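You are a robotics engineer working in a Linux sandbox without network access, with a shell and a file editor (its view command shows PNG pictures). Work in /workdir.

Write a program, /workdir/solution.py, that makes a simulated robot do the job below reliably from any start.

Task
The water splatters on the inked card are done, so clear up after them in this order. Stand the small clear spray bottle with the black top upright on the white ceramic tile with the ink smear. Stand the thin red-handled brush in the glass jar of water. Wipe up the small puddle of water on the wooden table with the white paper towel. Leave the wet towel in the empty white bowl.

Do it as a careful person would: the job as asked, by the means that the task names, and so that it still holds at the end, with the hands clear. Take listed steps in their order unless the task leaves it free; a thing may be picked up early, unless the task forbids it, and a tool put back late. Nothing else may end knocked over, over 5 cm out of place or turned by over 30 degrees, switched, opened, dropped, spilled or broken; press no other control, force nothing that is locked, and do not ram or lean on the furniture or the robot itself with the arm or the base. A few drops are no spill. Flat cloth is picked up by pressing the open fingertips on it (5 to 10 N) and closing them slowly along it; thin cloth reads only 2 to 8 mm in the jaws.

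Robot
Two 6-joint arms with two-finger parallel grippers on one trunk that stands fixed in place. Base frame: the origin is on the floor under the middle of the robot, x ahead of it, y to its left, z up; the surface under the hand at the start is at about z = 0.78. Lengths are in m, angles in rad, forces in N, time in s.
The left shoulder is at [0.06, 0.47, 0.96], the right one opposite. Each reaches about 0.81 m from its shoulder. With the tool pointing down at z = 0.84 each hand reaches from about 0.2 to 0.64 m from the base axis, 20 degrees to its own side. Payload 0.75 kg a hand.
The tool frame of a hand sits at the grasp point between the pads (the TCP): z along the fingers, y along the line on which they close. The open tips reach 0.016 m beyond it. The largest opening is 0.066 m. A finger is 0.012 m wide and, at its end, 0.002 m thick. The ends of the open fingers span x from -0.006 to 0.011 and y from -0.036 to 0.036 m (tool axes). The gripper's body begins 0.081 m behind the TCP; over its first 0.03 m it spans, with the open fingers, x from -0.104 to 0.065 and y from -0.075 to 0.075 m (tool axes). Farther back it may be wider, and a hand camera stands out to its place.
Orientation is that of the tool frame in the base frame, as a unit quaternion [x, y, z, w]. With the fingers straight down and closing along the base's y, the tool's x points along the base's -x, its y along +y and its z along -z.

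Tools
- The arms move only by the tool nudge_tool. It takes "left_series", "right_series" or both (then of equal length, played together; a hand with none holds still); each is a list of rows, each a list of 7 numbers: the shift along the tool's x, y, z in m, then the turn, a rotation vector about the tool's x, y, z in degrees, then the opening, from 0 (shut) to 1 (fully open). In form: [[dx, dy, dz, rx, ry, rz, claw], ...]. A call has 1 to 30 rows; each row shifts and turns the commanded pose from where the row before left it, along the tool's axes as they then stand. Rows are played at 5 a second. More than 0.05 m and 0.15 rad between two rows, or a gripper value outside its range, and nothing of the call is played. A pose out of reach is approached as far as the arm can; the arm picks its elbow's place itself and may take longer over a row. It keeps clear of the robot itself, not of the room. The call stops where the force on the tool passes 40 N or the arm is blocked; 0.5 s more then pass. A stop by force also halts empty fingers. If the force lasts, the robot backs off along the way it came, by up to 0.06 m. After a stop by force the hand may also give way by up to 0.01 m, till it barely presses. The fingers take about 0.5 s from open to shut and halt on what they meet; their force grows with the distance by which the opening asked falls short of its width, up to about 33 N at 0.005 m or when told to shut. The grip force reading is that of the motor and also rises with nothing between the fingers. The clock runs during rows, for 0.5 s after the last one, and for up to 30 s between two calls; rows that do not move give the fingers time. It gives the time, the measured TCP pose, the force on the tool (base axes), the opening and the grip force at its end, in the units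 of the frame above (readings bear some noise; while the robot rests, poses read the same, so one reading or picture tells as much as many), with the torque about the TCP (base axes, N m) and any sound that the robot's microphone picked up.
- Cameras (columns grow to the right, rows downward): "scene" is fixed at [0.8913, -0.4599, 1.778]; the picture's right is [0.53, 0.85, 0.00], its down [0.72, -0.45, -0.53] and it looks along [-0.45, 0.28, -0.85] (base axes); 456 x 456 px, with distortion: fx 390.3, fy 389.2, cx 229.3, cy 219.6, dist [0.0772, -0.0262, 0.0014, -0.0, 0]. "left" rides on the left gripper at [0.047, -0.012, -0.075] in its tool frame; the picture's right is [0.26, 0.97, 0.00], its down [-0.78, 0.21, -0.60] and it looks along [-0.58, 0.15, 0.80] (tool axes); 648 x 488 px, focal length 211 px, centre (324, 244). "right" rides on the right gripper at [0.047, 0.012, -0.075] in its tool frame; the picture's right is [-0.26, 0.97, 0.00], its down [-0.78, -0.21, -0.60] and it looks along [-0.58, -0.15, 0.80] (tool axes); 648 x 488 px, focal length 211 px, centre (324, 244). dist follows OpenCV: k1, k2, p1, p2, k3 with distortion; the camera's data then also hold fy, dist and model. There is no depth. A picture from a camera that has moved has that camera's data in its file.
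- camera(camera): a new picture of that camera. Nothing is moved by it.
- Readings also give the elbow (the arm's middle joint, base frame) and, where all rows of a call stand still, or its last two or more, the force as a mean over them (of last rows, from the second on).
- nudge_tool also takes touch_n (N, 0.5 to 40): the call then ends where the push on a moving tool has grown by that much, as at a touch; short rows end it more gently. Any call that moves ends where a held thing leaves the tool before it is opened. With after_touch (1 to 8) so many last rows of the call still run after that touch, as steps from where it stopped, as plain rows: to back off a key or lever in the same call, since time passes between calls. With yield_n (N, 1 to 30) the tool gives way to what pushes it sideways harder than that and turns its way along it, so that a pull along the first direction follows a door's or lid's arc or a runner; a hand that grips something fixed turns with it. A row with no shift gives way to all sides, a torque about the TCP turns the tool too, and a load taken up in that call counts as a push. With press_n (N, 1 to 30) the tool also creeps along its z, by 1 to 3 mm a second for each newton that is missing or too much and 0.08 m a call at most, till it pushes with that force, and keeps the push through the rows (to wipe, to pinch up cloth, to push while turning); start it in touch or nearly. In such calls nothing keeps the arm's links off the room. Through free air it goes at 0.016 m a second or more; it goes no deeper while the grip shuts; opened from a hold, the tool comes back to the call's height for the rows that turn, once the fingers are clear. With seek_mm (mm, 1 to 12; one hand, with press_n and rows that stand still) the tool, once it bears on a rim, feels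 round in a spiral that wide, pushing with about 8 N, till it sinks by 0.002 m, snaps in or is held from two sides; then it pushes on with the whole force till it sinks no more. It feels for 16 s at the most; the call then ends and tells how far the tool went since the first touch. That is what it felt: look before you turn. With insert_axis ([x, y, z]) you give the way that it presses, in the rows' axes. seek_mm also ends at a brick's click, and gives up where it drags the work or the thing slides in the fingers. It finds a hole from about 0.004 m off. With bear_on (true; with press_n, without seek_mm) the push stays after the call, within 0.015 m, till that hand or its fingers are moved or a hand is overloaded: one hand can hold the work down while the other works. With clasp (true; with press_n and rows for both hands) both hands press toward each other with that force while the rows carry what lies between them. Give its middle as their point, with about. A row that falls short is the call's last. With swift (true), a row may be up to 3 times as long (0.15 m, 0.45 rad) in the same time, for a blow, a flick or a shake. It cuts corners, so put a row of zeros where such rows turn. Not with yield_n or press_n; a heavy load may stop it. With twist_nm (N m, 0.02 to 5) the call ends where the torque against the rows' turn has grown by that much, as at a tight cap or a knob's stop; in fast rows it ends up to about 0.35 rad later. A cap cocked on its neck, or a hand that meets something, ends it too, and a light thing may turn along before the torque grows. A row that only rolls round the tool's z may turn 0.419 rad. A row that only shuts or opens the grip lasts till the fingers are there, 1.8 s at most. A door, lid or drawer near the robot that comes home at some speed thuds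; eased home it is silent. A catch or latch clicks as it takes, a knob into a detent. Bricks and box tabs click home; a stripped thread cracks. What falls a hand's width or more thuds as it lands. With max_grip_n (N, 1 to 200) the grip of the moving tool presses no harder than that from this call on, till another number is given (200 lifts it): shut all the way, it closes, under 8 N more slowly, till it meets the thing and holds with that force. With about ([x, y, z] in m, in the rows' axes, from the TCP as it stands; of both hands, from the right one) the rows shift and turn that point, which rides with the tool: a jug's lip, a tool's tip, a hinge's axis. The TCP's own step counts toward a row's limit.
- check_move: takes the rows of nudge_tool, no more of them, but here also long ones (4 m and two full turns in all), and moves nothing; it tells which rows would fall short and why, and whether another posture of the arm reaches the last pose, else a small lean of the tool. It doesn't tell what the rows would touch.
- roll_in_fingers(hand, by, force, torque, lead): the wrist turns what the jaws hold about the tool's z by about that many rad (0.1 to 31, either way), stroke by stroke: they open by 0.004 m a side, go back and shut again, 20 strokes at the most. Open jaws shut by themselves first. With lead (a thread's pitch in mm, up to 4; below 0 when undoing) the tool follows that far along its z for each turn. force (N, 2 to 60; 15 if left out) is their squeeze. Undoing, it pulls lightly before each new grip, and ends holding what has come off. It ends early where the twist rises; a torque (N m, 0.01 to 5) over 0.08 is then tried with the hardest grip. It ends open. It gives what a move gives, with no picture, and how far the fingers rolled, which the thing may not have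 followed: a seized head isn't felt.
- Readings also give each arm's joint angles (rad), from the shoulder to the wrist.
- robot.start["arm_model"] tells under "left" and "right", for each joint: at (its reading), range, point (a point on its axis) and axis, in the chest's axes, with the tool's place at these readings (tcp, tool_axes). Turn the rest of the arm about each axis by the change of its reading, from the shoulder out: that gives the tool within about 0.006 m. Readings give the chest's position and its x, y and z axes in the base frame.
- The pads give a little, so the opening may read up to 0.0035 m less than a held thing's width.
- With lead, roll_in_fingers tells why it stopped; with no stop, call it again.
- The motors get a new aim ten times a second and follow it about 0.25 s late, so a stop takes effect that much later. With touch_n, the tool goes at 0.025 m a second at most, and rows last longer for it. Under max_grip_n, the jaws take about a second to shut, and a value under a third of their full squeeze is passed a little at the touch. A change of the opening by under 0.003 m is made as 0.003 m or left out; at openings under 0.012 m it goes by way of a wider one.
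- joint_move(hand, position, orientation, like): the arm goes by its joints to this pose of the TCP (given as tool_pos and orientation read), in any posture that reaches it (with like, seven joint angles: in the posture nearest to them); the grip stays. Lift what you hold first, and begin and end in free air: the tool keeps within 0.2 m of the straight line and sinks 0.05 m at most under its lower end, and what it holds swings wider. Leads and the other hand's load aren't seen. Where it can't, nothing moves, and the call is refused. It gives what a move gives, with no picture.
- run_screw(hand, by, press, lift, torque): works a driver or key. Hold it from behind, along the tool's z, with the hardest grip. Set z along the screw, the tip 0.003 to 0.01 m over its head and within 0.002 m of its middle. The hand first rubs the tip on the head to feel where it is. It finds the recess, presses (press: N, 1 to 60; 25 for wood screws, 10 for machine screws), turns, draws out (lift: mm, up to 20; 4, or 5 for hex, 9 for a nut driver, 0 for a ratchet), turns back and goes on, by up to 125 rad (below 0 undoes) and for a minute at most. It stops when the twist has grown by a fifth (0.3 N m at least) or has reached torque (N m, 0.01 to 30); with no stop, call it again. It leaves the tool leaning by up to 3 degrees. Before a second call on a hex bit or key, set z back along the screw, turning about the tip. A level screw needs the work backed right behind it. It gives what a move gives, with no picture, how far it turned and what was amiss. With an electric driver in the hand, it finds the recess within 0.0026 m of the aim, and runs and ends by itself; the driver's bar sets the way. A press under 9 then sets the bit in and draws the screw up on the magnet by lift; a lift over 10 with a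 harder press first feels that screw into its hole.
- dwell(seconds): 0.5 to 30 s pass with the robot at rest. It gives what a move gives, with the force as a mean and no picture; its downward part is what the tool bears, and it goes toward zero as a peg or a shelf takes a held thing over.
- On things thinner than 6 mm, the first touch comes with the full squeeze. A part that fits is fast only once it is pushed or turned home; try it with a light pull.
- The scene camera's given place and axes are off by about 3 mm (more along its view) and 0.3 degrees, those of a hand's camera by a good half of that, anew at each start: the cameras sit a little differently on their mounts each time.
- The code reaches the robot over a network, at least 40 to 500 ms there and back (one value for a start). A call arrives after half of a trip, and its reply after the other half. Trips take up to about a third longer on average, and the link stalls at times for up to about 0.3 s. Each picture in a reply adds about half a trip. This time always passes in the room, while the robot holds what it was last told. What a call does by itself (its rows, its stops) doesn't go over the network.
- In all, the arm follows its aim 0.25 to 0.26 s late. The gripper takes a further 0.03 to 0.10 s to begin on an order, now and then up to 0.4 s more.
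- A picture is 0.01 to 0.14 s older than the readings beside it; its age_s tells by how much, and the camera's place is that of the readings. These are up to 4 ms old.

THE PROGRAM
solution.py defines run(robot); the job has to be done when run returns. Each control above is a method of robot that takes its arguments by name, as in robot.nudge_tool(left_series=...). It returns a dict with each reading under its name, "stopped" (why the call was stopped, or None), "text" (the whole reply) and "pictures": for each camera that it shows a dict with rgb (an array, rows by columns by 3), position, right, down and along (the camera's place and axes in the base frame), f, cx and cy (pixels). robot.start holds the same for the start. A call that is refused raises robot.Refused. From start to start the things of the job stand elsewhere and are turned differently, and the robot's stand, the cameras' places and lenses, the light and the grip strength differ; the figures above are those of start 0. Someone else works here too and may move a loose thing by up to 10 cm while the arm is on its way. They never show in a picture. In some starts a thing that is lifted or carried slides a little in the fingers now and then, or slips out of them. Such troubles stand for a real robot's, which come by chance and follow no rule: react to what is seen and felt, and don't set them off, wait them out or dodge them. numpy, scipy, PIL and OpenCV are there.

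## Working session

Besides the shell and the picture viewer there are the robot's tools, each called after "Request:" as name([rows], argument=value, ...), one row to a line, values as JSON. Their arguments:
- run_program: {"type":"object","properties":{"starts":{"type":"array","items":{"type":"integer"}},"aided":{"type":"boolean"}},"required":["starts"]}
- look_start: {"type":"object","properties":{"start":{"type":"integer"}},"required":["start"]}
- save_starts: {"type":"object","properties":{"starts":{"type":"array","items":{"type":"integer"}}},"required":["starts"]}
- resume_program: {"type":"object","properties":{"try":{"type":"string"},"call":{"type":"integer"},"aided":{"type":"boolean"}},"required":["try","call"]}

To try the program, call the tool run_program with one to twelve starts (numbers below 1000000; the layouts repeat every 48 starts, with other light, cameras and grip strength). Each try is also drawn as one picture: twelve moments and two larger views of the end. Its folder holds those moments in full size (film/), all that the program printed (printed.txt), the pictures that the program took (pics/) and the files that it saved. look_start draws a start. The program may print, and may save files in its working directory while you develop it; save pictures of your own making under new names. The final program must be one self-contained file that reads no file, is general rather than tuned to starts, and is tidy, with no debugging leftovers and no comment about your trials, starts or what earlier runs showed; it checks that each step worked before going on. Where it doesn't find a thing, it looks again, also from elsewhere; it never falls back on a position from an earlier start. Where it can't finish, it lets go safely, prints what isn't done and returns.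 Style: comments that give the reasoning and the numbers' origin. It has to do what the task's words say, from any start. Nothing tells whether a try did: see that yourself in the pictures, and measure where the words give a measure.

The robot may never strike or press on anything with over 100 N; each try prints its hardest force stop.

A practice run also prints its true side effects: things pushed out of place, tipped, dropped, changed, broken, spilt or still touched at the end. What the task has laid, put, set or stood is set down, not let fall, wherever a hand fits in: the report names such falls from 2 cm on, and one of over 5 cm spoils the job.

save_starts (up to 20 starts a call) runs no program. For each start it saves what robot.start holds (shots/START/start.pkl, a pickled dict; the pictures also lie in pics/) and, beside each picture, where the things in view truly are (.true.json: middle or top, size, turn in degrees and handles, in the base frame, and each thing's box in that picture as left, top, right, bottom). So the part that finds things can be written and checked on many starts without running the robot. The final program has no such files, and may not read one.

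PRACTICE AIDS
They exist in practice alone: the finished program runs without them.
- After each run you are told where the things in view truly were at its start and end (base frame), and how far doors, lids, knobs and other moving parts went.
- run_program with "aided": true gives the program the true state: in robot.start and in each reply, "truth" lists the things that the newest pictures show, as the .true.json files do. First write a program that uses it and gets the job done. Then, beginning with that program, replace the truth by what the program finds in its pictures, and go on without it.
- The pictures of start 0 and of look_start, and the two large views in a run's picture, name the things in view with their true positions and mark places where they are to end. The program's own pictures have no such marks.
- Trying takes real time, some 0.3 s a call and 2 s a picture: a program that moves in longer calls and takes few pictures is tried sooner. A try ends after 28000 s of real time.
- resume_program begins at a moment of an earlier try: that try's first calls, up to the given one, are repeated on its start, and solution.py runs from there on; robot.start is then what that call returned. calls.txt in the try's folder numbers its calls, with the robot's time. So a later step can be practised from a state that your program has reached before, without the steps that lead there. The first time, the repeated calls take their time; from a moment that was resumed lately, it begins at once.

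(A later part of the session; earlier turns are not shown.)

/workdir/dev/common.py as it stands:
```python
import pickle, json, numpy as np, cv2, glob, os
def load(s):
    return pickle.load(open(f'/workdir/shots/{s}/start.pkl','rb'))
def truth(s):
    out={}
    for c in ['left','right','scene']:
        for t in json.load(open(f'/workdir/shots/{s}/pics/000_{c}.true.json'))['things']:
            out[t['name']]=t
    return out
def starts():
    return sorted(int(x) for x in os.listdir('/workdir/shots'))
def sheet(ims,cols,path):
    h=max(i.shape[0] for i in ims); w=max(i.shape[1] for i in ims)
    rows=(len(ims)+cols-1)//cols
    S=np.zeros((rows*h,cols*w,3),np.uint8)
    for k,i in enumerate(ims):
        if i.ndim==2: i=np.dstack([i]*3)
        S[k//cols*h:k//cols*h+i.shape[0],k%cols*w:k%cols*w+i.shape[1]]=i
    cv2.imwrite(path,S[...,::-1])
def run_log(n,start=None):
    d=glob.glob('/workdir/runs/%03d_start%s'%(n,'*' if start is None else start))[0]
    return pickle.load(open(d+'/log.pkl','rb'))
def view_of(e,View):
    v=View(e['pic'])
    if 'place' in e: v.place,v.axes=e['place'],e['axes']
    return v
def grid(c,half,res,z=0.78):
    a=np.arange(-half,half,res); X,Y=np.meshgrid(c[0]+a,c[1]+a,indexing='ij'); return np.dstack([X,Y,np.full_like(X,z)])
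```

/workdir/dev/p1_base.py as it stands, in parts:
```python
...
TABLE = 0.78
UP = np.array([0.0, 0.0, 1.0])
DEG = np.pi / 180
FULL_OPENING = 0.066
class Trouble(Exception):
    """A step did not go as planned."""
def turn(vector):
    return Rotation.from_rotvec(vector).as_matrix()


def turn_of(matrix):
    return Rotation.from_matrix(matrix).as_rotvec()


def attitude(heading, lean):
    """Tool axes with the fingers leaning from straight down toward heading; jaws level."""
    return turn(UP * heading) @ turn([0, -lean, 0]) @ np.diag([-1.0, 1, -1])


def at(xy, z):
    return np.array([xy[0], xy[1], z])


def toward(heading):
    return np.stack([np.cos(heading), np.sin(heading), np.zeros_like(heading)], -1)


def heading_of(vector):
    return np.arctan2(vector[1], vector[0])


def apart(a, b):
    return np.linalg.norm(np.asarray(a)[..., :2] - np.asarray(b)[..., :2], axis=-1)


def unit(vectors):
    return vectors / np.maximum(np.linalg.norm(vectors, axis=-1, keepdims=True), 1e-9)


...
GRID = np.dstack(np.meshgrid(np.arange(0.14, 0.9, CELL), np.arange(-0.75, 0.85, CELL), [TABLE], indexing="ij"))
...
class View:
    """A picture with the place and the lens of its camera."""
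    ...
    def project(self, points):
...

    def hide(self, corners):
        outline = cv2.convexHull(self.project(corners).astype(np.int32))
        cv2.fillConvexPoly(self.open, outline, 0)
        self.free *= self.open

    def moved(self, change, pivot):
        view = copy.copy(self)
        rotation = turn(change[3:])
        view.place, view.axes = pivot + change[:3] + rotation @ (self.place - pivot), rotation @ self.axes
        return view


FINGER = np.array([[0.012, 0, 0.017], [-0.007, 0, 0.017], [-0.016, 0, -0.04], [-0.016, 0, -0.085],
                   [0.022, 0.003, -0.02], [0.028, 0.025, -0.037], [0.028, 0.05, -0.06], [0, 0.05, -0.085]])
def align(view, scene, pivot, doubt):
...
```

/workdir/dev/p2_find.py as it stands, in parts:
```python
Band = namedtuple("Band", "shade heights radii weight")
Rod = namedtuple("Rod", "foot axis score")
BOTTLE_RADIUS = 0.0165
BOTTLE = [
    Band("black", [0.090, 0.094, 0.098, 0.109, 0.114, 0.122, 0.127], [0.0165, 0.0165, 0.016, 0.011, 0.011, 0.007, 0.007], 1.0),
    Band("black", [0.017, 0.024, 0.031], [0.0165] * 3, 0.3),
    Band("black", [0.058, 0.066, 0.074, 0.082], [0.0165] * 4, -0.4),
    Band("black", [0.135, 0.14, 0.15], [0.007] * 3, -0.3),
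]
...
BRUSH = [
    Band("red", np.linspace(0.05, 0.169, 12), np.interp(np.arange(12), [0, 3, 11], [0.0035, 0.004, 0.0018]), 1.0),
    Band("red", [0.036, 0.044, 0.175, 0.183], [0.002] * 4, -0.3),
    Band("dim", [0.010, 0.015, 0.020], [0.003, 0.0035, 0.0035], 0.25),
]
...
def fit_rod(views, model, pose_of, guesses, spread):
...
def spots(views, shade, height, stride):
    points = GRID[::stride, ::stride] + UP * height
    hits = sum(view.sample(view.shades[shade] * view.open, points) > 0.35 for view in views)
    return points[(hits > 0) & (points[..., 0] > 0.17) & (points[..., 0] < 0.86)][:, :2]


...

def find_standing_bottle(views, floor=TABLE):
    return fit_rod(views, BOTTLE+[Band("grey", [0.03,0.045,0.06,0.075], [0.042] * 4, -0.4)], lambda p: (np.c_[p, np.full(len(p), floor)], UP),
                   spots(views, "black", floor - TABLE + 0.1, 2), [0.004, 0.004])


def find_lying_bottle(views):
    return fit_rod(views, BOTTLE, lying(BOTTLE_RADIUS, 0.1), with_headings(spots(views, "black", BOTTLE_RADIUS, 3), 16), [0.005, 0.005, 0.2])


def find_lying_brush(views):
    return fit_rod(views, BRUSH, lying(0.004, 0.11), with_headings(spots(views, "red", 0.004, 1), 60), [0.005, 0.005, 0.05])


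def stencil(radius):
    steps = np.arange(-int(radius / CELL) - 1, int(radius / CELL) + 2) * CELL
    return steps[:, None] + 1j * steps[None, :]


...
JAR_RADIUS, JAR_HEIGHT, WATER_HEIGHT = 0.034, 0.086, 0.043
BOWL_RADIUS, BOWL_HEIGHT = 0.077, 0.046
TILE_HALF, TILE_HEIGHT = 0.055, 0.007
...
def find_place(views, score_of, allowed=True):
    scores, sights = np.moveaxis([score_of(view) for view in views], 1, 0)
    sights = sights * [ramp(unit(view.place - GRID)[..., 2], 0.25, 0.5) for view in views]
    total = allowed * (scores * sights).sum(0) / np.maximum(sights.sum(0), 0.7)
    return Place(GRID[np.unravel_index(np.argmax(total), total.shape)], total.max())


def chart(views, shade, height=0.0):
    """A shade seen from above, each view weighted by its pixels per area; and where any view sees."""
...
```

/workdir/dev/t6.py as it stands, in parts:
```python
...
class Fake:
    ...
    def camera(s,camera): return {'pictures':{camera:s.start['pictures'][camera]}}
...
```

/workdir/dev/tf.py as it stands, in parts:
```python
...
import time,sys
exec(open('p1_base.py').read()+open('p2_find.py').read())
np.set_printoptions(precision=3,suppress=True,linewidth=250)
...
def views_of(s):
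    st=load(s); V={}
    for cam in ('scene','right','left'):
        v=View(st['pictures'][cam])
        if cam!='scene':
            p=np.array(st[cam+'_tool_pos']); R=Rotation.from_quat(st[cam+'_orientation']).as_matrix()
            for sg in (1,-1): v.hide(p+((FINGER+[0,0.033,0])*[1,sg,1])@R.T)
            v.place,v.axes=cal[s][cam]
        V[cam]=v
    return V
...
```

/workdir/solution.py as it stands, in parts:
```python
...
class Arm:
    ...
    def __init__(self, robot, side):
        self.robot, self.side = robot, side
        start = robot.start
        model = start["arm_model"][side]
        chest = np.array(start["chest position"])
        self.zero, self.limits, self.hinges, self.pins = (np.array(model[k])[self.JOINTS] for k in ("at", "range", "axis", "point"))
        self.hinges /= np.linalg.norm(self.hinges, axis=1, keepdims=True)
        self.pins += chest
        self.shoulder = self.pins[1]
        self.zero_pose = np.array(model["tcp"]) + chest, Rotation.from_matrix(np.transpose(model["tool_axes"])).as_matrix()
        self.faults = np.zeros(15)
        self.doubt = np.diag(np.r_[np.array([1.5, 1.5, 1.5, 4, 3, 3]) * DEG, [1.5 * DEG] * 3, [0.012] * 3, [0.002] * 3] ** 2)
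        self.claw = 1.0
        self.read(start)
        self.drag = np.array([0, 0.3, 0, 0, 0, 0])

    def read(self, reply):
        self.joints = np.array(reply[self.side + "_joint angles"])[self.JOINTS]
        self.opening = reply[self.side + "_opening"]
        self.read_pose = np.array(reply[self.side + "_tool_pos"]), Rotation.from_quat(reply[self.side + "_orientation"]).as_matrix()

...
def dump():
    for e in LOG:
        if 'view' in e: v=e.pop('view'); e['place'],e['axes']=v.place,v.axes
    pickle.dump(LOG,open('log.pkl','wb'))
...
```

View /workdir/dev/a.png

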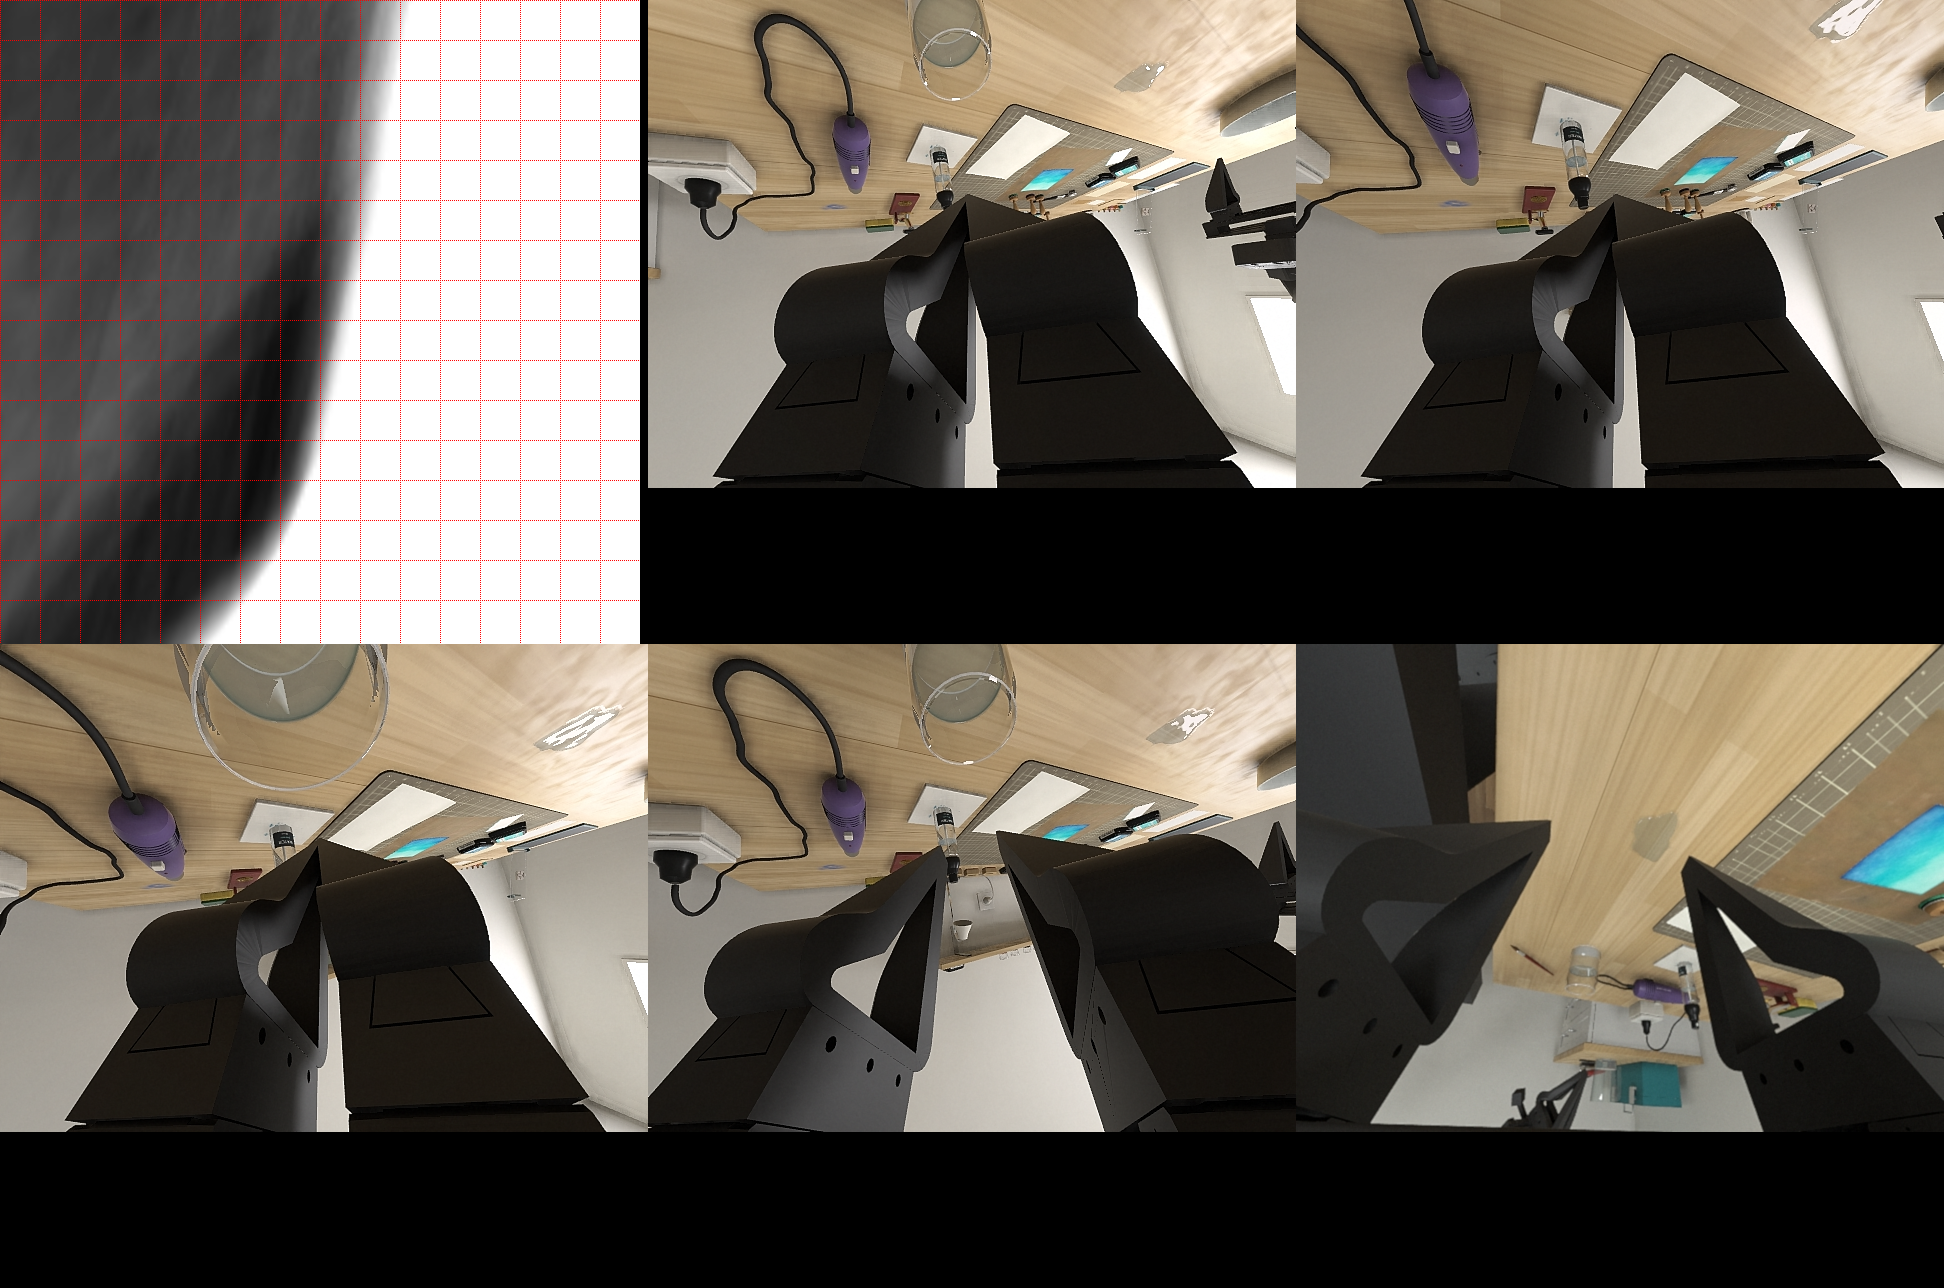

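```bash
cd /workdir; df -h . | tail -1; ls runs/010_start5 runs/010_start5/pics | head -30; du -sh runs/010_start5/*; head -5 runs/010_start5/calls.txt | cut -c1-200; python - <<'E'
import pickle,cv2,glob,numpy as np
L=pickle.load(open('runs/010_start5/log.pkl','rb')); f=sorted(glob.glob('runs/010_start5/pics/*.png')); print(len(f),len(L),f[:6])
for g in f[:6]:
    a=cv2.imread(g)[...,::-1]; print([a.shape==e['pic']['rgb'].shape and np.abs(a.astype(int)-e['pic']['rgb']).max() for e in L[:3]])
E
```

```text
/dev/vda        252G  1.8G   80G   3% /
runs/010_start5:
calls.txt
film
film.png
log.pkl
pics
printed.txt
solution.py

runs/010_start5/pics:
000_left.json
000_left.png
000_right.json
000_right.png
000_scene.json
000_scene.png
001_left.json
001_left.png
002_right.json
002_right.png
006_left.json
006_left.png
007_right.json
007_right.png
010_left.json
010_left.png
011_right.json
011_right.png
013_left.json
013_left.png
4.0K	runs/010_start5/calls.txt
2.3M	runs/010_start5/film
1.2M	runs/010_start5/film.png
33M	runs/010_start5/log.pkl
16M	runs/010_start5/pics
12K	runs/010_start5/printed.txt
16K	runs/010_start5/solution.py
1 0.1 s camera
2 0.7 s camera
3 6.3 s nudge_tool
4 7.5 s nudge_tool
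5 7.6 s camera
42 39 ['runs/010_start5/pics/000_left.png', 'runs/010_start5/pics/000_right.png', 'runs/010_start5/pics/000_scene.png', 'runs/010_start5/pics/001_left.png', 'runs/010_start5/pics/002_right.png', 'runs/010_start5/pics/006_left.png']
[np.int64(39), np.int64(247), np.int64(223)]
[np.int64(255), np.int64(90), np.int64(230)]
[False, False, False]
[np.int64(0), np.int64(252), np.int64(227)]
[np.int64(252), np.int64(0), np.int64(239)]
[np.int64(227), np.int64(239), np.int64(0)]
```

```bash
cd /workdir/dev; python - <<'E'
s=open('p1_base.py').read()
s=s.replace('''    def hide(self, corners):
        outline = cv2.convexHull(self.project(corners).astype(np.int32))
        cv2.fillConvexPoly(self.open, outline, 0)
        self.free *= self.open
''','''    def without(self, bodies):
        view = copy.copy(self)
        view.open = self.open.copy()
        for corners in bodies:
            ahead = corners[(corners - self.place) @ self.axes[:, 2] > 0.002]
            if len(ahead):
                cv2.fillConvexPoly(view.open, cv2.convexHull(self.project(ahead).astype(np.int32)), 0)
        view.free = self.free * view.open
        return view
''')
open('p1_base.py','w').write(s)
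s=open('tf.py').read()
s=s.replace("for sg in (1,-1): v.hide(p+((FINGER+[0,0.033,0])*[1,sg,1])@R.T)","v=v.without([p+((FINGER+[0,0.033,0])*[1,sg,1])@R.T for sg in (1,-1)])")
open('tf.py','w').write(s)
s=open('p2_find.py').read()
a=s.index("def find_standing_bottle"); b=s.index("def find_lying_bottle")
s=s[:a]+'''def find_standing_bottle(views, model=BOTTLE):
    return fit_rod(views, model, lambda p: (np.c_[p, np.full(len(p), TABLE + 0.003)], UP), spots(views, "black", 0.1, 2), [0.004, 0.004])


'''+s[b:]
s=s.replace("def stencil",'''def refind_rod(views, model, rod, shifts, hinge, pivot):
    def pose_of(p):
        rotations = turn(p[:, :1] * hinge)
        return pivot + rotations @ (rod.foot - pivot) + p[:, 1:] @ shifts, rotations @ rod.axis

    guesses = np.random.default_rng(0).uniform(-1, 1, (2000, 1 + len(shifts)))
    return fit_rod(views, model, lambda p: pose_of(np.clip(p, -1.3, 1.3)), guesses, np.full(1 + len(shifts), 0.25))


def stencil''')
open('p2_find.py','w').write(s)
E
cat > p3_arm.py <<'E'


class Arm:
    JOINTS = [0, 1, 3, 4, 5, 6]
    FAULT_SIZES = np.r_[np.array([1.5, 1.5, 1.5, 4, 3, 3]) * DEG, [1.5 * DEG] * 3, [0.012, 0.012, 0.004], [0.002] * 3]

    def __init__(self, robot, side):
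        self.robot, self.side = robot, side
        start = robot.start
        model = start["arm_model"][side]
        chest = np.array(start["chest position"])
        self.zero, self.limits, hinges, pins = (np.array(model[k])[self.JOINTS] for k in ("at", "range", "axis", "point"))
        self.hinges, self.pins = unit(hinges), pins + chest
        self.shoulder = self.pins[1]
        self.zero_pose = np.array(model["tcp"]) + chest, Rotation.from_matrix(np.transpose(model["tool_axes"])).as_matrix()
        self.faults = np.zeros(15)
        self.fixes = []
        self.claw = 1.0
        self.drag = np.array([0, 0.3, 0, 0, 0, 0])
        self.read(start)
        view = View(start["pictures"][side])
        tcp, axes = self.read_pose
        self.wood, self.mount = view.wood, (axes.T @ (view.place - tcp), axes.T @ view.axes)

    def read(self, reply):
        self.joints = np.array(reply[self.side + "_joint angles"])[self.JOINTS]
        self.opening = reply[self.side + "_opening"]
        self.read_pose = np.array(reply[self.side + "_tool_pos"]), Rotation.from_quat(reply[self.side + "_orientation"]).as_matrix()

    def nominal(self, joints):
        axes, shift, hinges, pins = np.eye(3), np.zeros(3), [], []
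        for hinge, pin, rotation in zip(self.hinges, self.pins, turn(self.hinges * (joints - self.zero)[:, None])):
            hinges.append(axes @ hinge)
            pins.append(axes @ pin + shift)
            axes, shift = axes @ rotation, shift + axes @ (pin - rotation @ pin)
        tcp = axes @ self.zero_pose[0] + shift
        return tcp, axes @ self.zero_pose[1], np.hstack([np.cross(hinges, tcp - np.array(pins)), hinges]).T

    def actual(self, joints, faults=None):
        faults = self.faults if faults is None else faults
        lever = self.nominal(joints)[2][2]
        give = np.array([0, faults[6], faults[7], faults[8], faults[8], 0])
        tcp, axes, jacobian = self.nominal(joints + faults[:6] - give * lever)
        return tcp + faults[9:12], axes, jacobian

    def pose(self):
        return self.actual(self.joints)[:2]

    def lens(self, joints, faults):
        tcp, axes, _ = self.actual(joints, faults)
        return tcp + axes @ (self.mount[0] + faults[12:]), axes @ self.mount[1]

    def look(self, reply=None):
        view = View((reply or self.robot.camera(camera=self.side))["pictures"][self.side], self.wood)
        view.place, view.axes = self.mount
        view = view.without([(FINGER + [0, self.opening / 2, 0]) * [1, side, 1] for side in (1, -1)])
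        view.joints = self.joints
        view.place, view.axes = self.lens(self.joints, self.faults)
        return view

    def calibrate(self, views, scene):
        earlier = self.fixes
        for shift, spin in [(0.004, 1.0)] if earlier else [(0.02, 6.0), (0.008, 2.0), (0.004, 1.0)]:
            self.fixes = list(earlier)
            for view in views:
                change, spread, match = align(view, scene, view.place, np.diag([shift] * 3 + [spin * DEG] * 3) ** 2)
                if match > 0.45:
                    seen = view.moved(change, view.place)
                    noise = 4 * spread + np.diag([0.0015] * 3 + [0.4 * DEG] * 3) ** 2
                    self.fixes.append((view.joints, seen.place, seen.axes, np.linalg.inv(noise)))
            self.refit()
            for view in views:
                view.place, view.axes = self.lens(view.joints, self.faults)

    def refit(self):
        for tolerance in (1e4, 100, 20, 10, 10):
            information = np.diag(self.FAULT_SIZES ** -2)
            pull = -information @ self.faults
            for joints, place, axes, weight in self.fixes:
                poses = [self.lens(joints, self.faults + nudge) for nudge in np.eye(16, 15) * 1e-4]
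                misses = np.array([np.r_[place - p, turn_of(axes @ a.T)] for p, a in poses])
                miss, slope = misses[15], (misses[15] - misses[:15]) / 1e-4
                weight = weight / (1 + miss @ weight @ miss / tolerance)
                information, pull = information + slope @ weight @ slope.T, pull + slope @ weight @ miss
            self.faults = self.faults + np.linalg.solve(information, pull)

    def solve(self, tcp, axes, joints):
        for _ in range(25):
            now, now_axes, jacobian = self.actual(joints)
            miss = np.r_[tcp - now, turn_of(axes @ now_axes.T)]
            if np.abs(miss).max() < 3e-4:
                return joints
            step = jacobian.T @ np.linalg.solve(jacobian @ jacobian.T + 1e-4 * np.eye(6), miss)
            joints = np.clip(joints + step * min(1, 0.5 / np.abs(step).max()), *self.limits.T)
        return None

    def bearing(self, point):
        return heading_of(point - self.shoulder)

    def span(self, tcp, axes):
        return np.linalg.norm(tcp - 0.2 * axes[:, 2] - self.shoulder)

    def posture(self, tcp, axes):
        joints = np.array([self.bearing(tcp - 0.2 * axes[:, 2]) * self.hinges[0, 2], 0.3, 1.5, 0, 1.0, 0])
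        across = self.actual(joints)[1].T @ axes
        joints[5] = np.arctan2(across[1, 0] - across[0, 1], across[0, 0] + across[1, 1]) * np.sign(self.hinges[5] @ self.zero_pose[1][:, 2])
        return self.solve(tcp, axes, np.clip(joints, *self.limits.T))

    def strain(self, tcp, axes):
        joints = self.posture(tcp, axes) if self.span(tcp, axes) < 0.63 else None
        if joints is None:
            return np.inf
        room = np.minimum(joints - self.limits[:, 0], self.limits[:, 1] - joints).min()
        column = apart(tcp - 0.2 * axes[:, 2], self.shoulder)
        excess = [(1.0 - joints[2]) / 0.2, (joints[2] - 2.3) / 0.15, (0.4 - joints[4]) / 0.15, (abs(joints[3]) - 1.2) / 0.4,
                  (0.3 - room) / 0.1, (0.2 - column) / 0.04]
        return (np.maximum(excess, 0) ** 2).sum()

    def command(self, joints):
        lever = abs(self.nominal(joints)[2][2, 1])
        friction = np.array([0.25, 0.5 + 1.3 * lever, 0.5, 0.3, 0.35, 0.2])
        sag = np.array([0, 2.4 * lever - 0.5, 0, 0, 0, 0])
        return self.nominal(joints + (self.drag * friction - sag) * DEG)[:2]

    def play(self, rows, **options):
        for first in range(0, len(rows), 30):
            reply = self.robot.nudge_tool(**{self.side + "_series": np.array(rows[first:first + 30]).tolist()}, **options)
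            self.read(reply)
            if reply["stopped"]:
                raise Trouble(reply["stopped"])

    def move(self, tcp, axes=None, step=0.025, claw=None):
        here, here_axes = self.pose()
        axes = here_axes if axes is None else axes
        begin, end = self.joints, self.posture(tcp, axes)
        if end is None:
            raise Trouble("a pose is out of reach")
        self.claw = self.claw if claw is None else claw
        count = int(max(np.linalg.norm(tcp - here) / step, np.abs(end - begin).max() / 0.12,
                        np.linalg.norm(turn_of(here_axes.T @ axes)) / 0.11)) + 1
        rows, before, (last, last_axes) = [], begin, self.command(begin)
        for part in np.arange(1, count + 1) / count:
            between = begin + part * (end - begin)
            joints = self.solve(here + part * (tcp - here), self.actual(between)[1], between)
            joints = between if joints is None else joints
            self.drag = np.clip(self.drag + (joints - before) / (0.2 * DEG), -1, 1)
            point, point_axes = self.command(joints)
            shift, spin = point - last, turn_of(last_axes.T @ point_axes)
            parts = int(max(np.linalg.norm(shift) / 0.045, np.linalg.norm(spin) / 0.14)) + 1
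            rows += [np.r_[(last_axes @ turn(spin * i / parts)).T @ shift / parts, spin / parts / DEG, self.claw] for i in range(parts)]
            before, last, last_axes = joints, point, point_axes
        self.play(rows)

    def settle(self, tcp, axes, step=0.01, within=0.003):
        for _ in range(3):
            self.move(tcp, axes, step)
            if np.linalg.norm(tcp - self.pose()[0]) < within:
                break

    def jaws(self, claw, rows, press=None, **options):
        if press:
            options.update(press_n=press, insert_axis=(-self.pose()[1][2]).tolist())
        values = np.linspace(np.clip(self.opening / FULL_OPENING, 0, 1), claw, rows + 1)[1:]
        self.claw = claw
        self.play([np.r_[np.zeros(6), value] for value in [*values, claw]], **options)
E
cat > p4_job.py <<'E'


Post = namedtuple("Post", "centre radius top")
TRAVEL_HEIGHT = 1.02


def box(xs, ys, zs):
    return list(itertools.product(xs, ys, zs))


def hand_points(opening):
    half = np.array(box((-0.015, 0.018), [opening / 2 + 0.015], [-0.01])
                    + box((-0.025, 0, 0.028), [opening / 2 + 0.03], (-0.035, -0.055))
                    + box((-0.03, 0, 0.03), (0.015, 0.045, 0.077), (-0.072, -0.095))
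                    + box([0.067], [0.022], (-0.068, -0.088))
                    + box((-0.11, -0.085, -0.06), [0.026], (-0.095, -0.135))
                    + box((-0.04, 0.04), [0.035], (-0.15, -0.19, -0.23)))
    return np.vstack([half, half * [1, -1, 1]])


def outline(post):
    ring = toward(np.arange(12) * np.pi / 6) * post.radius
    return np.vstack([at(post.centre, z) + ring for z in (TABLE, post.top)])


def cheapest(options, what):
    """options: (cost known so far, arm, poses, anything)."""
    best, least = None, 60.0
    for cost, arm, poses, extra in sorted(options, key=lambda option: option[0]):
        for pose in poses:
            if cost < least:
                cost += arm.strain(*pose) / len(poses)
        if cost < least:
            best, least = (arm, poses, extra), cost
    if best is None:
        raise Trouble("no safe way to " + what)
    return best


class Job:
    def __init__(self, robot):
        self.robot = robot
        self.arms = [Arm(robot, "left"), Arm(robot, "right")]
        self.first_scene = View(robot.start["pictures"]["scene"])
        self.posts = {}
        self.clutter = []
        self.last_seen = {}
        self.load = None

    def scene(self):
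        return View(self.robot.camera(camera="scene")["pictures"]["scene"], self.first_scene.wood)

    def other(self, arm):
        return self.arms[arm is self.arms[0]]

    def clearance(self, points, ignore=None):
        gaps = [np.maximum(points[:, 0] - 0.18, points[:, 2] - 0.835)]
        bases = [Post(arm.shoulder, 0.08, 1.0) for arm in self.arms]
        for post in [post for name, post in self.posts.items() if name != ignore] + self.clutter + bases:
            gaps.append(np.maximum(apart(points, post.centre) - post.radius, points[:, 2] - post.top))
        return np.min(gaps)

    def crowding(self, poses, opening, ignore=None):
        points = np.vstack([tcp + hand_points(opening) @ axes.T for tcp, axes in poses])
        gap = min(self.clearance(points, ignore), points[:, 2].min() - TABLE + 0.012)
        return (max(0.028 - gap, 0) / 0.005) ** 2

    def travel(self, arm, tcp, axes, claw=None, alone=True):
        if alone:
            self.park(self.other(arm))
        here, here_axes = arm.pose()
        if here[2] < TRAVEL_HEIGHT - 0.03:
            arm.move(self.above(arm, here, here_axes))
        if tcp[2] < TRAVEL_HEIGHT - 0.03:
            arm.move(self.above(arm, tcp, axes), axes, 0.035, claw)
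        arm.move(tcp, axes, 0.03, claw)

    def above(self, arm, tcp, axes):
        point = at(tcp, TRAVEL_HEIGHT)
        while arm.span(point, axes) > 0.57:
            point = point - 0.01 * toward(arm.bearing(point - 0.2 * axes[:, 2]))
        return point

    def park(self, arm):
        side = np.sign(arm.shoulder[1])
        rest = np.array([0.17, 0.27 * side, TRAVEL_HEIGHT + 0.02])
        if np.linalg.norm(arm.pose()[0] - rest) > 0.04:
            self.travel(arm, rest, attitude(-0.7 * side, 0), 1.0, alone=False)

    def vantage(self, arms, point, distances, keep_from=()):
        options = []
        for arm, distance, swing in itertools.product(arms, distances, np.arange(-100, 101, 25) * DEG):
            heading = arm.bearing(point) + swing
            tcp = at(point, TRAVEL_HEIGHT) - distance * toward(heading)
            axes = attitude(heading, np.arctan2(distance, TRAVEL_HEIGHT - TABLE - 0.02) + 2 * DEG)
            cost = swing ** 2 + 10 * abs(distance - distances[0]) + self.crowding([(tcp, axes)], FULL_OPENING)
            for body in keep_from:
                cost += (max(0.25 - min(apart(body, tcp), apart(body, tcp - 0.2 * axes[:, 2])), 0) / 0.015) ** 2
            options.append((cost, arm, [(tcp, axes)], None))
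        arm, [pose], _ = cheapest(options, "look there")
        return arm, pose

    def overlook(self, point, distance=0.08):
        arm = min(self.arms, key=lambda arm: apart(arm.shoulder, point))
        arm, pose = self.vantage([arm], point, distance + np.array([0, -0.05, -0.1, 0.05, 0.1, 0.17, 0.25]))
        self.travel(arm, *pose, claw=1.0)
        view, scene = arm.look(), self.scene()
        arm.calibrate([view], scene)
        return [view, scene]

    def post_watcher(self, worker, point):
        tcp, axes = worker.pose()
        arm, pose = self.vantage([self.other(worker)], point, [0.25, 0.3, 0.35, 0.4, 0.45], [tcp, tcp - 0.2 * axes[:, 2]])
        self.travel(arm, *pose, claw=1.0, alone=False)
        return arm

    def survey(self):
        views = [self.first_scene]
        firsts = {arm: arm.look(self.robot.start) for arm in self.arms}
        for arm in self.arms:
            side = np.sign(arm.shoulder[1])
            own = [firsts[arm]]
            for x, y, z, heading, lean in [(0.36, 0.42, 1.02, -70, 0), (0.5, 0.25, 1.0, -110, 20), (0.47, 0.1, 1.0, -20, 25), (0.33, 0.05, 1.0, 20, 20)]:
                self.travel(arm, np.array([x, y * side, z]), attitude(heading * side * DEG, lean * DEG))
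                own.append(arm.look())
            arm.calibrate(own, self.first_scene)
            views += own
        bottle = find_standing_bottle(views, BOTTLE + [Band("grey", [0.03, 0.045, 0.06, 0.075], [0.042] * 4, -0.4)])
        self.note("bottle", bottle)
        self.note("brush", find_lying_brush(views))
        for name, score_of in (("jar", jar_score), ("bowl", bowl_score), ("tile", tile_score)):
            self.note(name, find_place(views, score_of))
        purple = chart(views, "purple", 0.03)[0] > 0.5
        self.clutter = [Post(point, 0.015, TABLE + 0.055) for point in GRID[::8, ::8][purple[::8, ::8]]]
        self.views = views

    def note(self, name, found):
        if found.score < {"bottle": 0.5, "brush": 0.55, "jar": 0.5, "bowl": 0.55, "tile": 0.5}[name]:
            return False
        if name in ("bottle", "brush"):
            centre = at(found.foot + found.axis * {"bottle": 0.065, "brush": 0.086}[name], TABLE)
        else:
            centre = found.centre
        self.last_seen[name] = centre
        if name == "bottle":
            self.posts[name] = Post(centre, BOTTLE_RADIUS, TABLE + 0.14) if found.axis[2] > 0.5 else Post(centre, 0.065, TABLE + 0.04)
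        elif name == "jar":
            self.posts[name] = Post(centre, JAR_RADIUS, TABLE + JAR_HEIGHT)
        elif name == "bowl":
            self.posts[name] = Post(centre, BOWL_RADIUS, TABLE + BOWL_HEIGHT)
        return True

    def seek(self, name, find):
        near = self.last_seen.get(name, np.array([0.42, 0, TABLE]))
        elsewhere = sorted((np.array([x, y, TABLE]) for x in (0.32, 0.55) for y in (-0.4, -0.2, 0, 0.2, 0.4)), key=lambda p: apart(p, near))
        for point in [near] + elsewhere[:7]:
            views = self.overlook(point)
            found = find(views)
            if self.note(name, found):
                return found, views
        raise Trouble("cannot find the " + name)

    # Standing things

    def stance(self, arm, held, base, heading, tilt):
        lean = np.arctan2(-held.axis[0], -held.axis[2]) - tilt
        axes = attitude(heading, lean)
        foot = base - 0.04 * np.tan(tilt) * toward(heading)
        return foot - axes @ held.foot, axes

    def stance_options(self, arm, held, base, tilts, rise, opening, ignore):
        for swing, tilt in itertools.product(np.arange(-120, 121, 12) * DEG, tilts):
            heading = arm.bearing(base) + swing
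            tcp, axes = self.stance(arm, held, base, heading, tilt)
            poses = [(tcp, axes), (tcp + rise * axes @ held.axis, axes), (tcp - 0.06 * axes[:, 2], axes)]
            cost = 0.5 * swing ** 2 + ((tilt - tilts[0]) / (10 * DEG)) ** 2 + self.crowding(poses, opening, ignore)
            yield cost, arm, poses, (heading, tilt)

    def close_in(self, arm, name, model, rod, held, axes, standoffs, shifts, hinge):
        retreat = arm.pose()
        offset = heading_of(axes[:, 1]) - heading_of(rod.axis)
        for index, standoff in enumerate(standoffs):
            if index:
                arm.settle(rod.foot - axes @ held.foot + standoff, axes, 0.008)
            found = refind_rod([arm.look()], model, rod, shifts, hinge, rod.foot + 0.1 * rod.axis)
            if found.score < 0.6 or (index and apart(found.foot + 0.1 * found.axis, rod.foot + 0.1 * rod.axis) > 0.012):
                arm.move(*retreat, step=0.012)
                raise Trouble("the %s is no longer where it was" % name)
            rod = found
            if hinge.any():
                axes = turn(UP * (offset + heading_of(rod.axis) - heading_of(axes[:, 1]))) @ axes
        return rod, axes

    def pick_standing_bottle(self, bottle):
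        options = []
        base = at(self.last_seen["tile"], TABLE + TILE_HEIGHT)
        for arm, lean in itertools.product(self.arms, np.arange(30, 76, 7.5) * DEG):
            upright = attitude(0, lean).T @ UP
            held = Rod(-0.072 * upright + [0.002, 0, 0.002], upright, 1)
            try:
                _, poses, _ = cheapest(self.stance_options(arm, held, self.on_tile(arm), [0], 0.03, FULL_OPENING, "bottle"), "reach the tile")
            except Trouble:
                continue
            later = arm.strain(*poses[0]) + self.crowding(poses, FULL_OPENING, "bottle")
            for swing in np.arange(-120, 121, 12) * DEG:
                axes = attitude(arm.bearing(bottle.foot) + swing, lean)
                poses = [(bottle.foot - axes @ held.foot - back * axes[:, 2], axes) for back in (0, 0.05, 0.1)]
                cost = later + 0.5 * swing ** 2 + ((lean - 45 * DEG) / (15 * DEG)) ** 2 + self.crowding(poses, FULL_OPENING, "bottle")
                options.append((cost, arm, poses[::2], held))
        arm, [_, (start, axes)], held = cheapest(options, "grasp the bottle")
        self.travel(arm, start, axes, claw=1.0)
        bottle, _ = self.close_in(arm, "bottle", BOTTLE, bottle, held, axes, [-back * axes[:, 2] for back in (0.1, 0.04, 0)],
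                                  np.diag([0.02, 0.02, 0.008]), np.zeros(3))
        if np.linalg.norm(bottle.foot - axes @ held.foot - arm.pose()[0]) > 0.003:
            arm.settle(bottle.foot - axes @ held.foot, axes, 0.004)
        arm.jaws(0.0, 4, max_grip_n=25)
        self.lift(arm, "bottle", held, 0.035, (0.024, 0.036))

    def lift(self, arm, name, held, height, widths):
        tcp, axes = arm.pose()
        if not widths[0] < arm.opening < widths[1]:
            raise Trouble("the jaws missed the " + name)
        self.load = arm, held
        arm.move(tcp + UP * height, axes, 0.008)

    def on_tile(self, arm):
        centre = at(self.last_seen["tile"], TABLE + TILE_HEIGHT)
        return centre - toward(arm.bearing(centre)) * np.clip(apart(centre, arm.shoulder) - 0.73, 0, 0.022)

    def pick_lying(self, name, model, rod, grips, leans, opening, height):
        options = []
        for arm, grip, lean, tilt in itertools.product(self.arms, grips, leans, np.array([0, 8, -8, 16, -16, 24, -24]) * DEG):
            axes = turn(rod.axis * tilt) @ attitude(heading_of(rod.axis), -lean)
            tcp = at(rod.foot + grip * rod.axis, TABLE + height) - axes @ [-0.006, 0, 0.016] - 0.006 * rod.axis * -1
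            poses = [(tcp - back * axes[:, 2], axes) for back in (0, 0.04, 0.08)] + [(tcp - 0.08 * axes[:, 2] + UP * 0.05, axes)]
            cost = (((grip - grips[0]) / 0.015) ** 2 + ((lean - leans[0]) / (10 * DEG)) ** 2 + (tilt / (10 * DEG)) ** 2
                    + self.crowding(poses, opening, name))
            options.append((cost, arm, poses[::2], None))
        arm, [(tcp, axes), (start, _)], _ = cheapest(options, "grasp the " + name)
        held = Rod(axes.T @ (rod.foot - tcp), axes.T @ rod.axis, 1)
        self.travel(arm, start, axes, claw=opening / FULL_OPENING)
        rod, axes = self.close_in(arm, name, model, rod, held, axes, [start - tcp, UP * 0.025, UP * 0.004],
                                  np.diag([0.02, 0.02, 0.003]), UP * 6 * DEG)
        return arm, held, rod.foot - axes @ held.foot, axes

    def feel(self, name, model, widths):
        arm, held = self.load
        tcp, axes = arm.pose()
        found = refind_rod([arm.look()], model, Rod(tcp + axes @ held.foot, axes @ held.axis, 1),
                           np.array([held.axis * 0.02, [0, 0.004, 0], np.cross(held.axis, [0, 0.005, 0])]) @ axes.T, axes[:, 1] * 15 * DEG, tcp)
        if not widths[0] < arm.opening < widths[1]:
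            self.load = None
            raise Trouble("the %s has slipped out" % name)
        if found.score > 0.5:
            self.load = arm, Rod(axes.T @ (found.foot - tcp), axes.T @ found.axis, found.score)
        return self.load[1]

    def find_bottle(self, views):
        return max(find_standing_bottle(views), find_lying_bottle(views), key=lambda rod: rod.score + 0.1 * rod.axis[2])

    def bottle_step(self):
        if not self.load:
            bottle, views = self.seek("bottle", self.find_bottle)
            self.note("tile", find_place(views, tile_score))
            if bottle.axis[2] > 0.5 and apart(bottle.foot, self.last_seen["tile"]) < 0.036:
                return True
            if bottle.axis[2] > 0.5:
                self.pick_standing_bottle(bottle)
            else:
                arm, held, tcp, axes = self.pick_lying("bottle", BOTTLE, bottle, [0.068], np.array([32, 25, 38]) * DEG, FULL_OPENING, 0.002)
                arm.move(tcp, axes)
                arm.jaws(0.0, 4, max_grip_n=25)
                self.lift(arm, "bottle", held, 0.12, (0.024, 0.036))
        arm, held = self.load
        held = self.feel("bottle", BOTTLE, (0.024, 0.036))
        _, [_, (over, axes), _], (heading, _) = cheapest(self.stance_options(arm, held, self.on_tile(arm), [0], 0.03, FULL_OPENING, "bottle"), "reach the tile")
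        self.carry(arm, held, over, axes)
        watcher = self.post_watcher(arm, self.last_seen["tile"])
        for rise in (0.008, -0.001):
            self.note("tile", find_place([watcher.look(), self.scene()], tile_score))
            held = self.feel("bottle", BOTTLE, (0.024, 0.036))
            tcp, axes = self.stance(arm, held, self.on_tile(arm), heading, 0)
            if apart(tcp, arm.pose()[0]) > 0.015:
                arm.move(at(arm.pose()[0], over[2]))
                raise Trouble("the tile has moved")
            arm.move(tcp + UP * rise, axes, 0.004)
        self.last_seen["bottle"] = self.on_tile(arm)
        self.let_go(arm, 1.0)
        return False

    def carry(self, arm, held, tcp, axes):
        here, here_axes = arm.pose()
        swing = turn_of(axes @ here_axes.T)
        body = held.foot + np.outer([0, 0.04, 0.08], held.axis)
        options = []
        for aside, rise in [(0, 0), (0.05, 0), (-0.05, 0), (0.1, 0), (-0.1, 0), (0, 0.05), (0, 0.1)]:
            detour = aside * unit(np.cross(UP, tcp - here)) + rise * UP
            way = [(here + detour, here_axes), (tcp + detour * [0, 0, 1], axes), (tcp, axes)]
            poses = [(here + detour * part, here_axes) for part in (0.5, 1)]
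            poses += [(way[0][0] + part * (way[1][0] - way[0][0]), turn(swing * part) @ here_axes) for part in np.linspace(0.1, 1, 10)]
            gap = self.clearance(np.vstack([p + body @ a.T for p, a in poses]), "bottle") - BOTTLE_RADIUS
            cost = 20 * abs(aside) + 50 * rise + self.crowding(poses, 0.033, "bottle") + (max(0.025 - gap, 0) / 0.005) ** 2
            options.append((cost, arm, way, None))
        for point, point_axes in cheapest(options, "carry the bottle")[1]:
            if np.linalg.norm(point - arm.pose()[0]) > 0.01:
                arm.move(point, point_axes, 0.018)

    def let_go(self, arm, claw):
        tcp, axes = arm.pose()
        self.load = None
        arm.jaws(claw, 5)
        arm.move(tcp - 0.08 * axes[:, 2], axes, 0.01)

    def brush_step(self):
        if not self.load:
            brush, views = self.seek("brush", find_lying_brush)
            arm, held, tcp, axes = self.pick_lying("brush", BRUSH, brush, [0.112, 0.124, 0.136], np.array([25, 18, 10, 32]) * DEG, 0.03, 0)
            arm.move(tcp + UP * 0.002, axes, claw=0.25)
            arm.jaws(0.25, 4, press=3)
            arm.jaws(0.0, 3, press=3, max_grip_n=200)
            self.lift(arm, "brush", held, 0.06, (0.001, 0.012))
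        arm, held = self.load
        held = self.feel("brush", BRUSH, (0.001, 0.012))
        base = at(self.last_seen["jar"], TABLE + 0.01)
        _, [_, (over, axes), _], (heading, tilt) = cheapest(self.stance_options(arm, held, base, np.array([15, 8, 22, 0]) * DEG, 0.115, 0.025, "jar"), "reach the jar")
        self.travel(arm, over, axes)
        watcher = self.post_watcher(arm, base)
        for rise in (0.095, 0.0):
            self.note("jar", find_place([watcher.look(), self.scene()], jar_score, apart(GRID, base) < 0.15))
            held = self.feel("brush", BRUSH, (0.001, 0.012))
            tcp, axes = self.stance(arm, held, at(self.last_seen["jar"], base[2]), heading, tilt)
            arm.move(tcp + rise * axes @ held.axis, axes, 0.008)
        self.note("jar", find_place([arm.look(), watcher.look(), self.scene()], jar_score, apart(GRID, base) < 0.15))
        self.let_go(arm, 0.4)
        arm.look(), watcher.look(), self.scene()
        self.overlook(base)
        return True


def run(robot):
    job = Job(robot)
    job.survey()
    for step in (job.bottle_step, job.brush_step):
        for _ in range(4):
            try:
                if step():
                    break
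            except Trouble as trouble:
                print("TROUBLE", trouble)
E
cat > dbg.py <<'E'


# ---------------- debugging hooks (not part of the final file)
import pickle, time, traceback
np.set_printoptions(precision=3, suppress=True, linewidth=250)
REC = []; TRUE = {}; HOOK = []
class Proxy:
    def __init__(s, robot): s.r = robot; s.start = robot.start; s.Refused = robot.Refused; s.keep('start', {}, robot.start)
    def keep(s, name, kw, rep):
        for t in rep.get('truth') or []: TRUE[t['name']] = t
        rep = dict(rep); rep['pictures'] = {c: {k: v for k, v in p.items() if k != 'rgb'} for c, p in (rep.get('pictures') or {}).items()}
        REC.append((name, kw, rep))
    def __getattr__(s, name):
        def call(**kw):
            rep = getattr(s.r, name)(**kw); s.keep(name, kw, rep); return rep
        return call
def wrap(owner, name, after):
    f = getattr(owner, name) if owner else globals()[name]
    def g(*a, **k):
        try: r = f(*a, **k)
        except Trouble as e:
            if name in ('move', 'jaws'): after(None, *a, **k)
            raise
        after(r, *a, **k)
        for h in HOOK: h(name, r, a, k)
        return r
    setattr(owner, name, g) if owner else globals().__setitem__(name, g)
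def state(s):
    r = [x[2] for x in REC if 'clock' in x[2] and s.side + '_force' in x[2]][-1]
    return '#%d %.0fs %s' % (len(REC) - 1, r['clock'], s.side[0]), 'q%s F%s o%.4f' % (s.joints.round(1), np.round(r[s.side + '_force']).astype(int), s.opening)
def _move(r, s, tcp, axes=None, *a, **k):
    p, A = s.pose(); h, t = state(s)
    print(h, 'move', tcp, 'err', np.round((p - tcp) * 1e3).astype(int), '' if axes is None else '%.1f' % (np.linalg.norm(turn_of(axes.T @ A)) / DEG), 'lean %.0f' % (np.arccos(-A[2, 2]) / DEG), t)
wrap(Arm, 'move', _move)
wrap(Arm, 'jaws', lambda r, s, *a, **k: print(state(s)[0], 'jaws', a, k, s.pose()[0], state(s)[1]))
wrap(None, 'align', lambda r, *a: print('   align %.2f' % r[2], (r[0][:3] * 1e3).round(0), (r[0][3:] / DEG).round(1)))
wrap(Arm, 'calibrate', lambda r, s, *a: print('   faults', s.side[0], (s.faults[:9] / DEG).round(1), (s.faults[9:] * 1e3).round(0)))
NAMES = dict(bottle='mister bottle', brush='round brush', jar='water jar', bowl='water dish', tile='palette tile', towel='paper towel')
def tr(name):
    t = TRUE.get(NAMES.get(name)); return '' if not t else 'TRUE %s yaw %s tilt %s z %s' % (t['centre'], t.get('yaw'), t.get('tilt'), t.get('foot_top_z', t.get('top_z')))
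wrap(Job, 'note', lambda r, s, name, f: print('   #%d note' % (len(REC) - 1), name, r, '%.2f' % f.score, s.last_seen.get(name), getattr(f, 'axis', ''), tr(name)))
def _refind(r, views, model, rod, *a):
    n = 'bottle' if model is BOTTLE else 'brush'; c = 0.0515 if n == 'bottle' else 0.086
    print('   #%d refind' % (len(REC) - 1), n, '%.2f' % r.score, 'c', r.foot + c * r.axis, 'foot', r.foot, 'd', ((r.foot - rod.foot) * 1e3).round(0), 'ang %.1f' % (np.arccos(min(1, r.axis @ rod.axis)) / DEG), 'tilt %.0f' % (np.arccos(min(1, r.axis[2])) / DEG), tr(n))
wrap(None, 'refind_rod', _refind)
_run = run
def run(robot):
    t0 = time.process_time()
    try: _run(Proxy(robot))
    except EOFError: raise
    except Exception: print(traceback.format_exc())
    finally:
        print('cpu %.0f calls %d' % (time.process_time() - t0, len(REC)))
        if not getattr(robot, 'replay', False): pickle.dump(REC, open('rec.pkl', 'wb')); print(' ' * 3000)
E
cat > b.sh <<'E'
cd /workdir/dev; cat p1_base.py p2_find.py p3_arm.py p4_job.py > clean.py; cat clean.py dbg.py > full.py
if [ "$1" = clean ]; then cp clean.py ../solution.py; else cp full.py ../solution.py; fi
python -c "import full"
E
cat > rp.py <<'E'
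# offline replay of a recorded run
import pickle,glob,cv2,sys,numpy as np,io,contextlib
from common import sheet
import full; from full import *
def rundir(n,s=None): return sorted(glob.glob('/workdir/runs/%03d_start%s'%(n,'*' if s is None else s)))[0]
def rec(d): return pickle.load(open(d+'/rec.pkl','rb'))
def reply(d,R,i):
    rep=dict(R[i][2]); rep['pictures']={c:dict(p,rgb=cv2.imread('%s/pics/%03d_%s.png'%(d,i,c))[...,::-1].copy()) for c,p in rep['pictures'].items()}; return rep
class Replay:
    replay=True
    class Refused(Exception): pass
    def __init__(s,d,upto=1e9): s.d=d; s.R=rec(d); s.i=0; s.start=reply(d,s.R,0); s.upto=upto
    def __getattr__(s,name):
        def call(**kw):
            s.i+=1
            if s.i>=len(s.R) or s.i>s.upto or s.R[s.i][0]!=name or kw.get('camera')!=s.R[s.i][1].get('camera'): raise EOFError('diverged at %d'%s.i)
            return reply(s.d,s.R,s.i)
        return call
def replay(d,hook=None,upto=1e9,quiet=True):
    full.REC.clear(); full.HOOK[:]=[hook] if hook else []
    try:
        with contextlib.redirect_stdout(io.StringIO()) if quiet else contextlib.nullcontext(): full.run(Replay(d,upto))
    except EOFError as e: print(e)
E
cat > show.py <<'E'
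import sys,glob,cv2; from common import sheet
n,*s=sys.argv[1].split(':'); d=sorted(glob.glob('/workdir/runs/%03d_start%s'%(int(n),s[0] if s else '*')))[0]
F={int(f.split('/')[-1][:3]):f for f in sorted(glob.glob(d+'/pics/*.png'))}
idx=[]
for a in sys.argv[2:]:
    if '-' in a: lo,hi=map(int,a.split('-')); idx+=[i for i in F if lo<=i<=hi]
    else: idx.append(int(a))
idx=idx or list(F)
sc=1 if len(idx)<=3 else 0.7 if len(idx)<=12 else 0.47 if len(idx)<=30 else 0.35
ims=[]
for i in idx:
    im=cv2.resize(cv2.imread(F[i])[...,::-1],None,fx=sc,fy=sc,interpolation=cv2.INTER_AREA); cv2.putText(im,str(i)+F[i].split('_')[-1][0],(5,20),0,.7,(255,255,0),2); ims.append(im)
sheet(ims,{1:3,.7:4,.47:6,.35:8}[sc],'/workdir/dev/a.png')
E
sh b.sh
```

```text
(no output)
```

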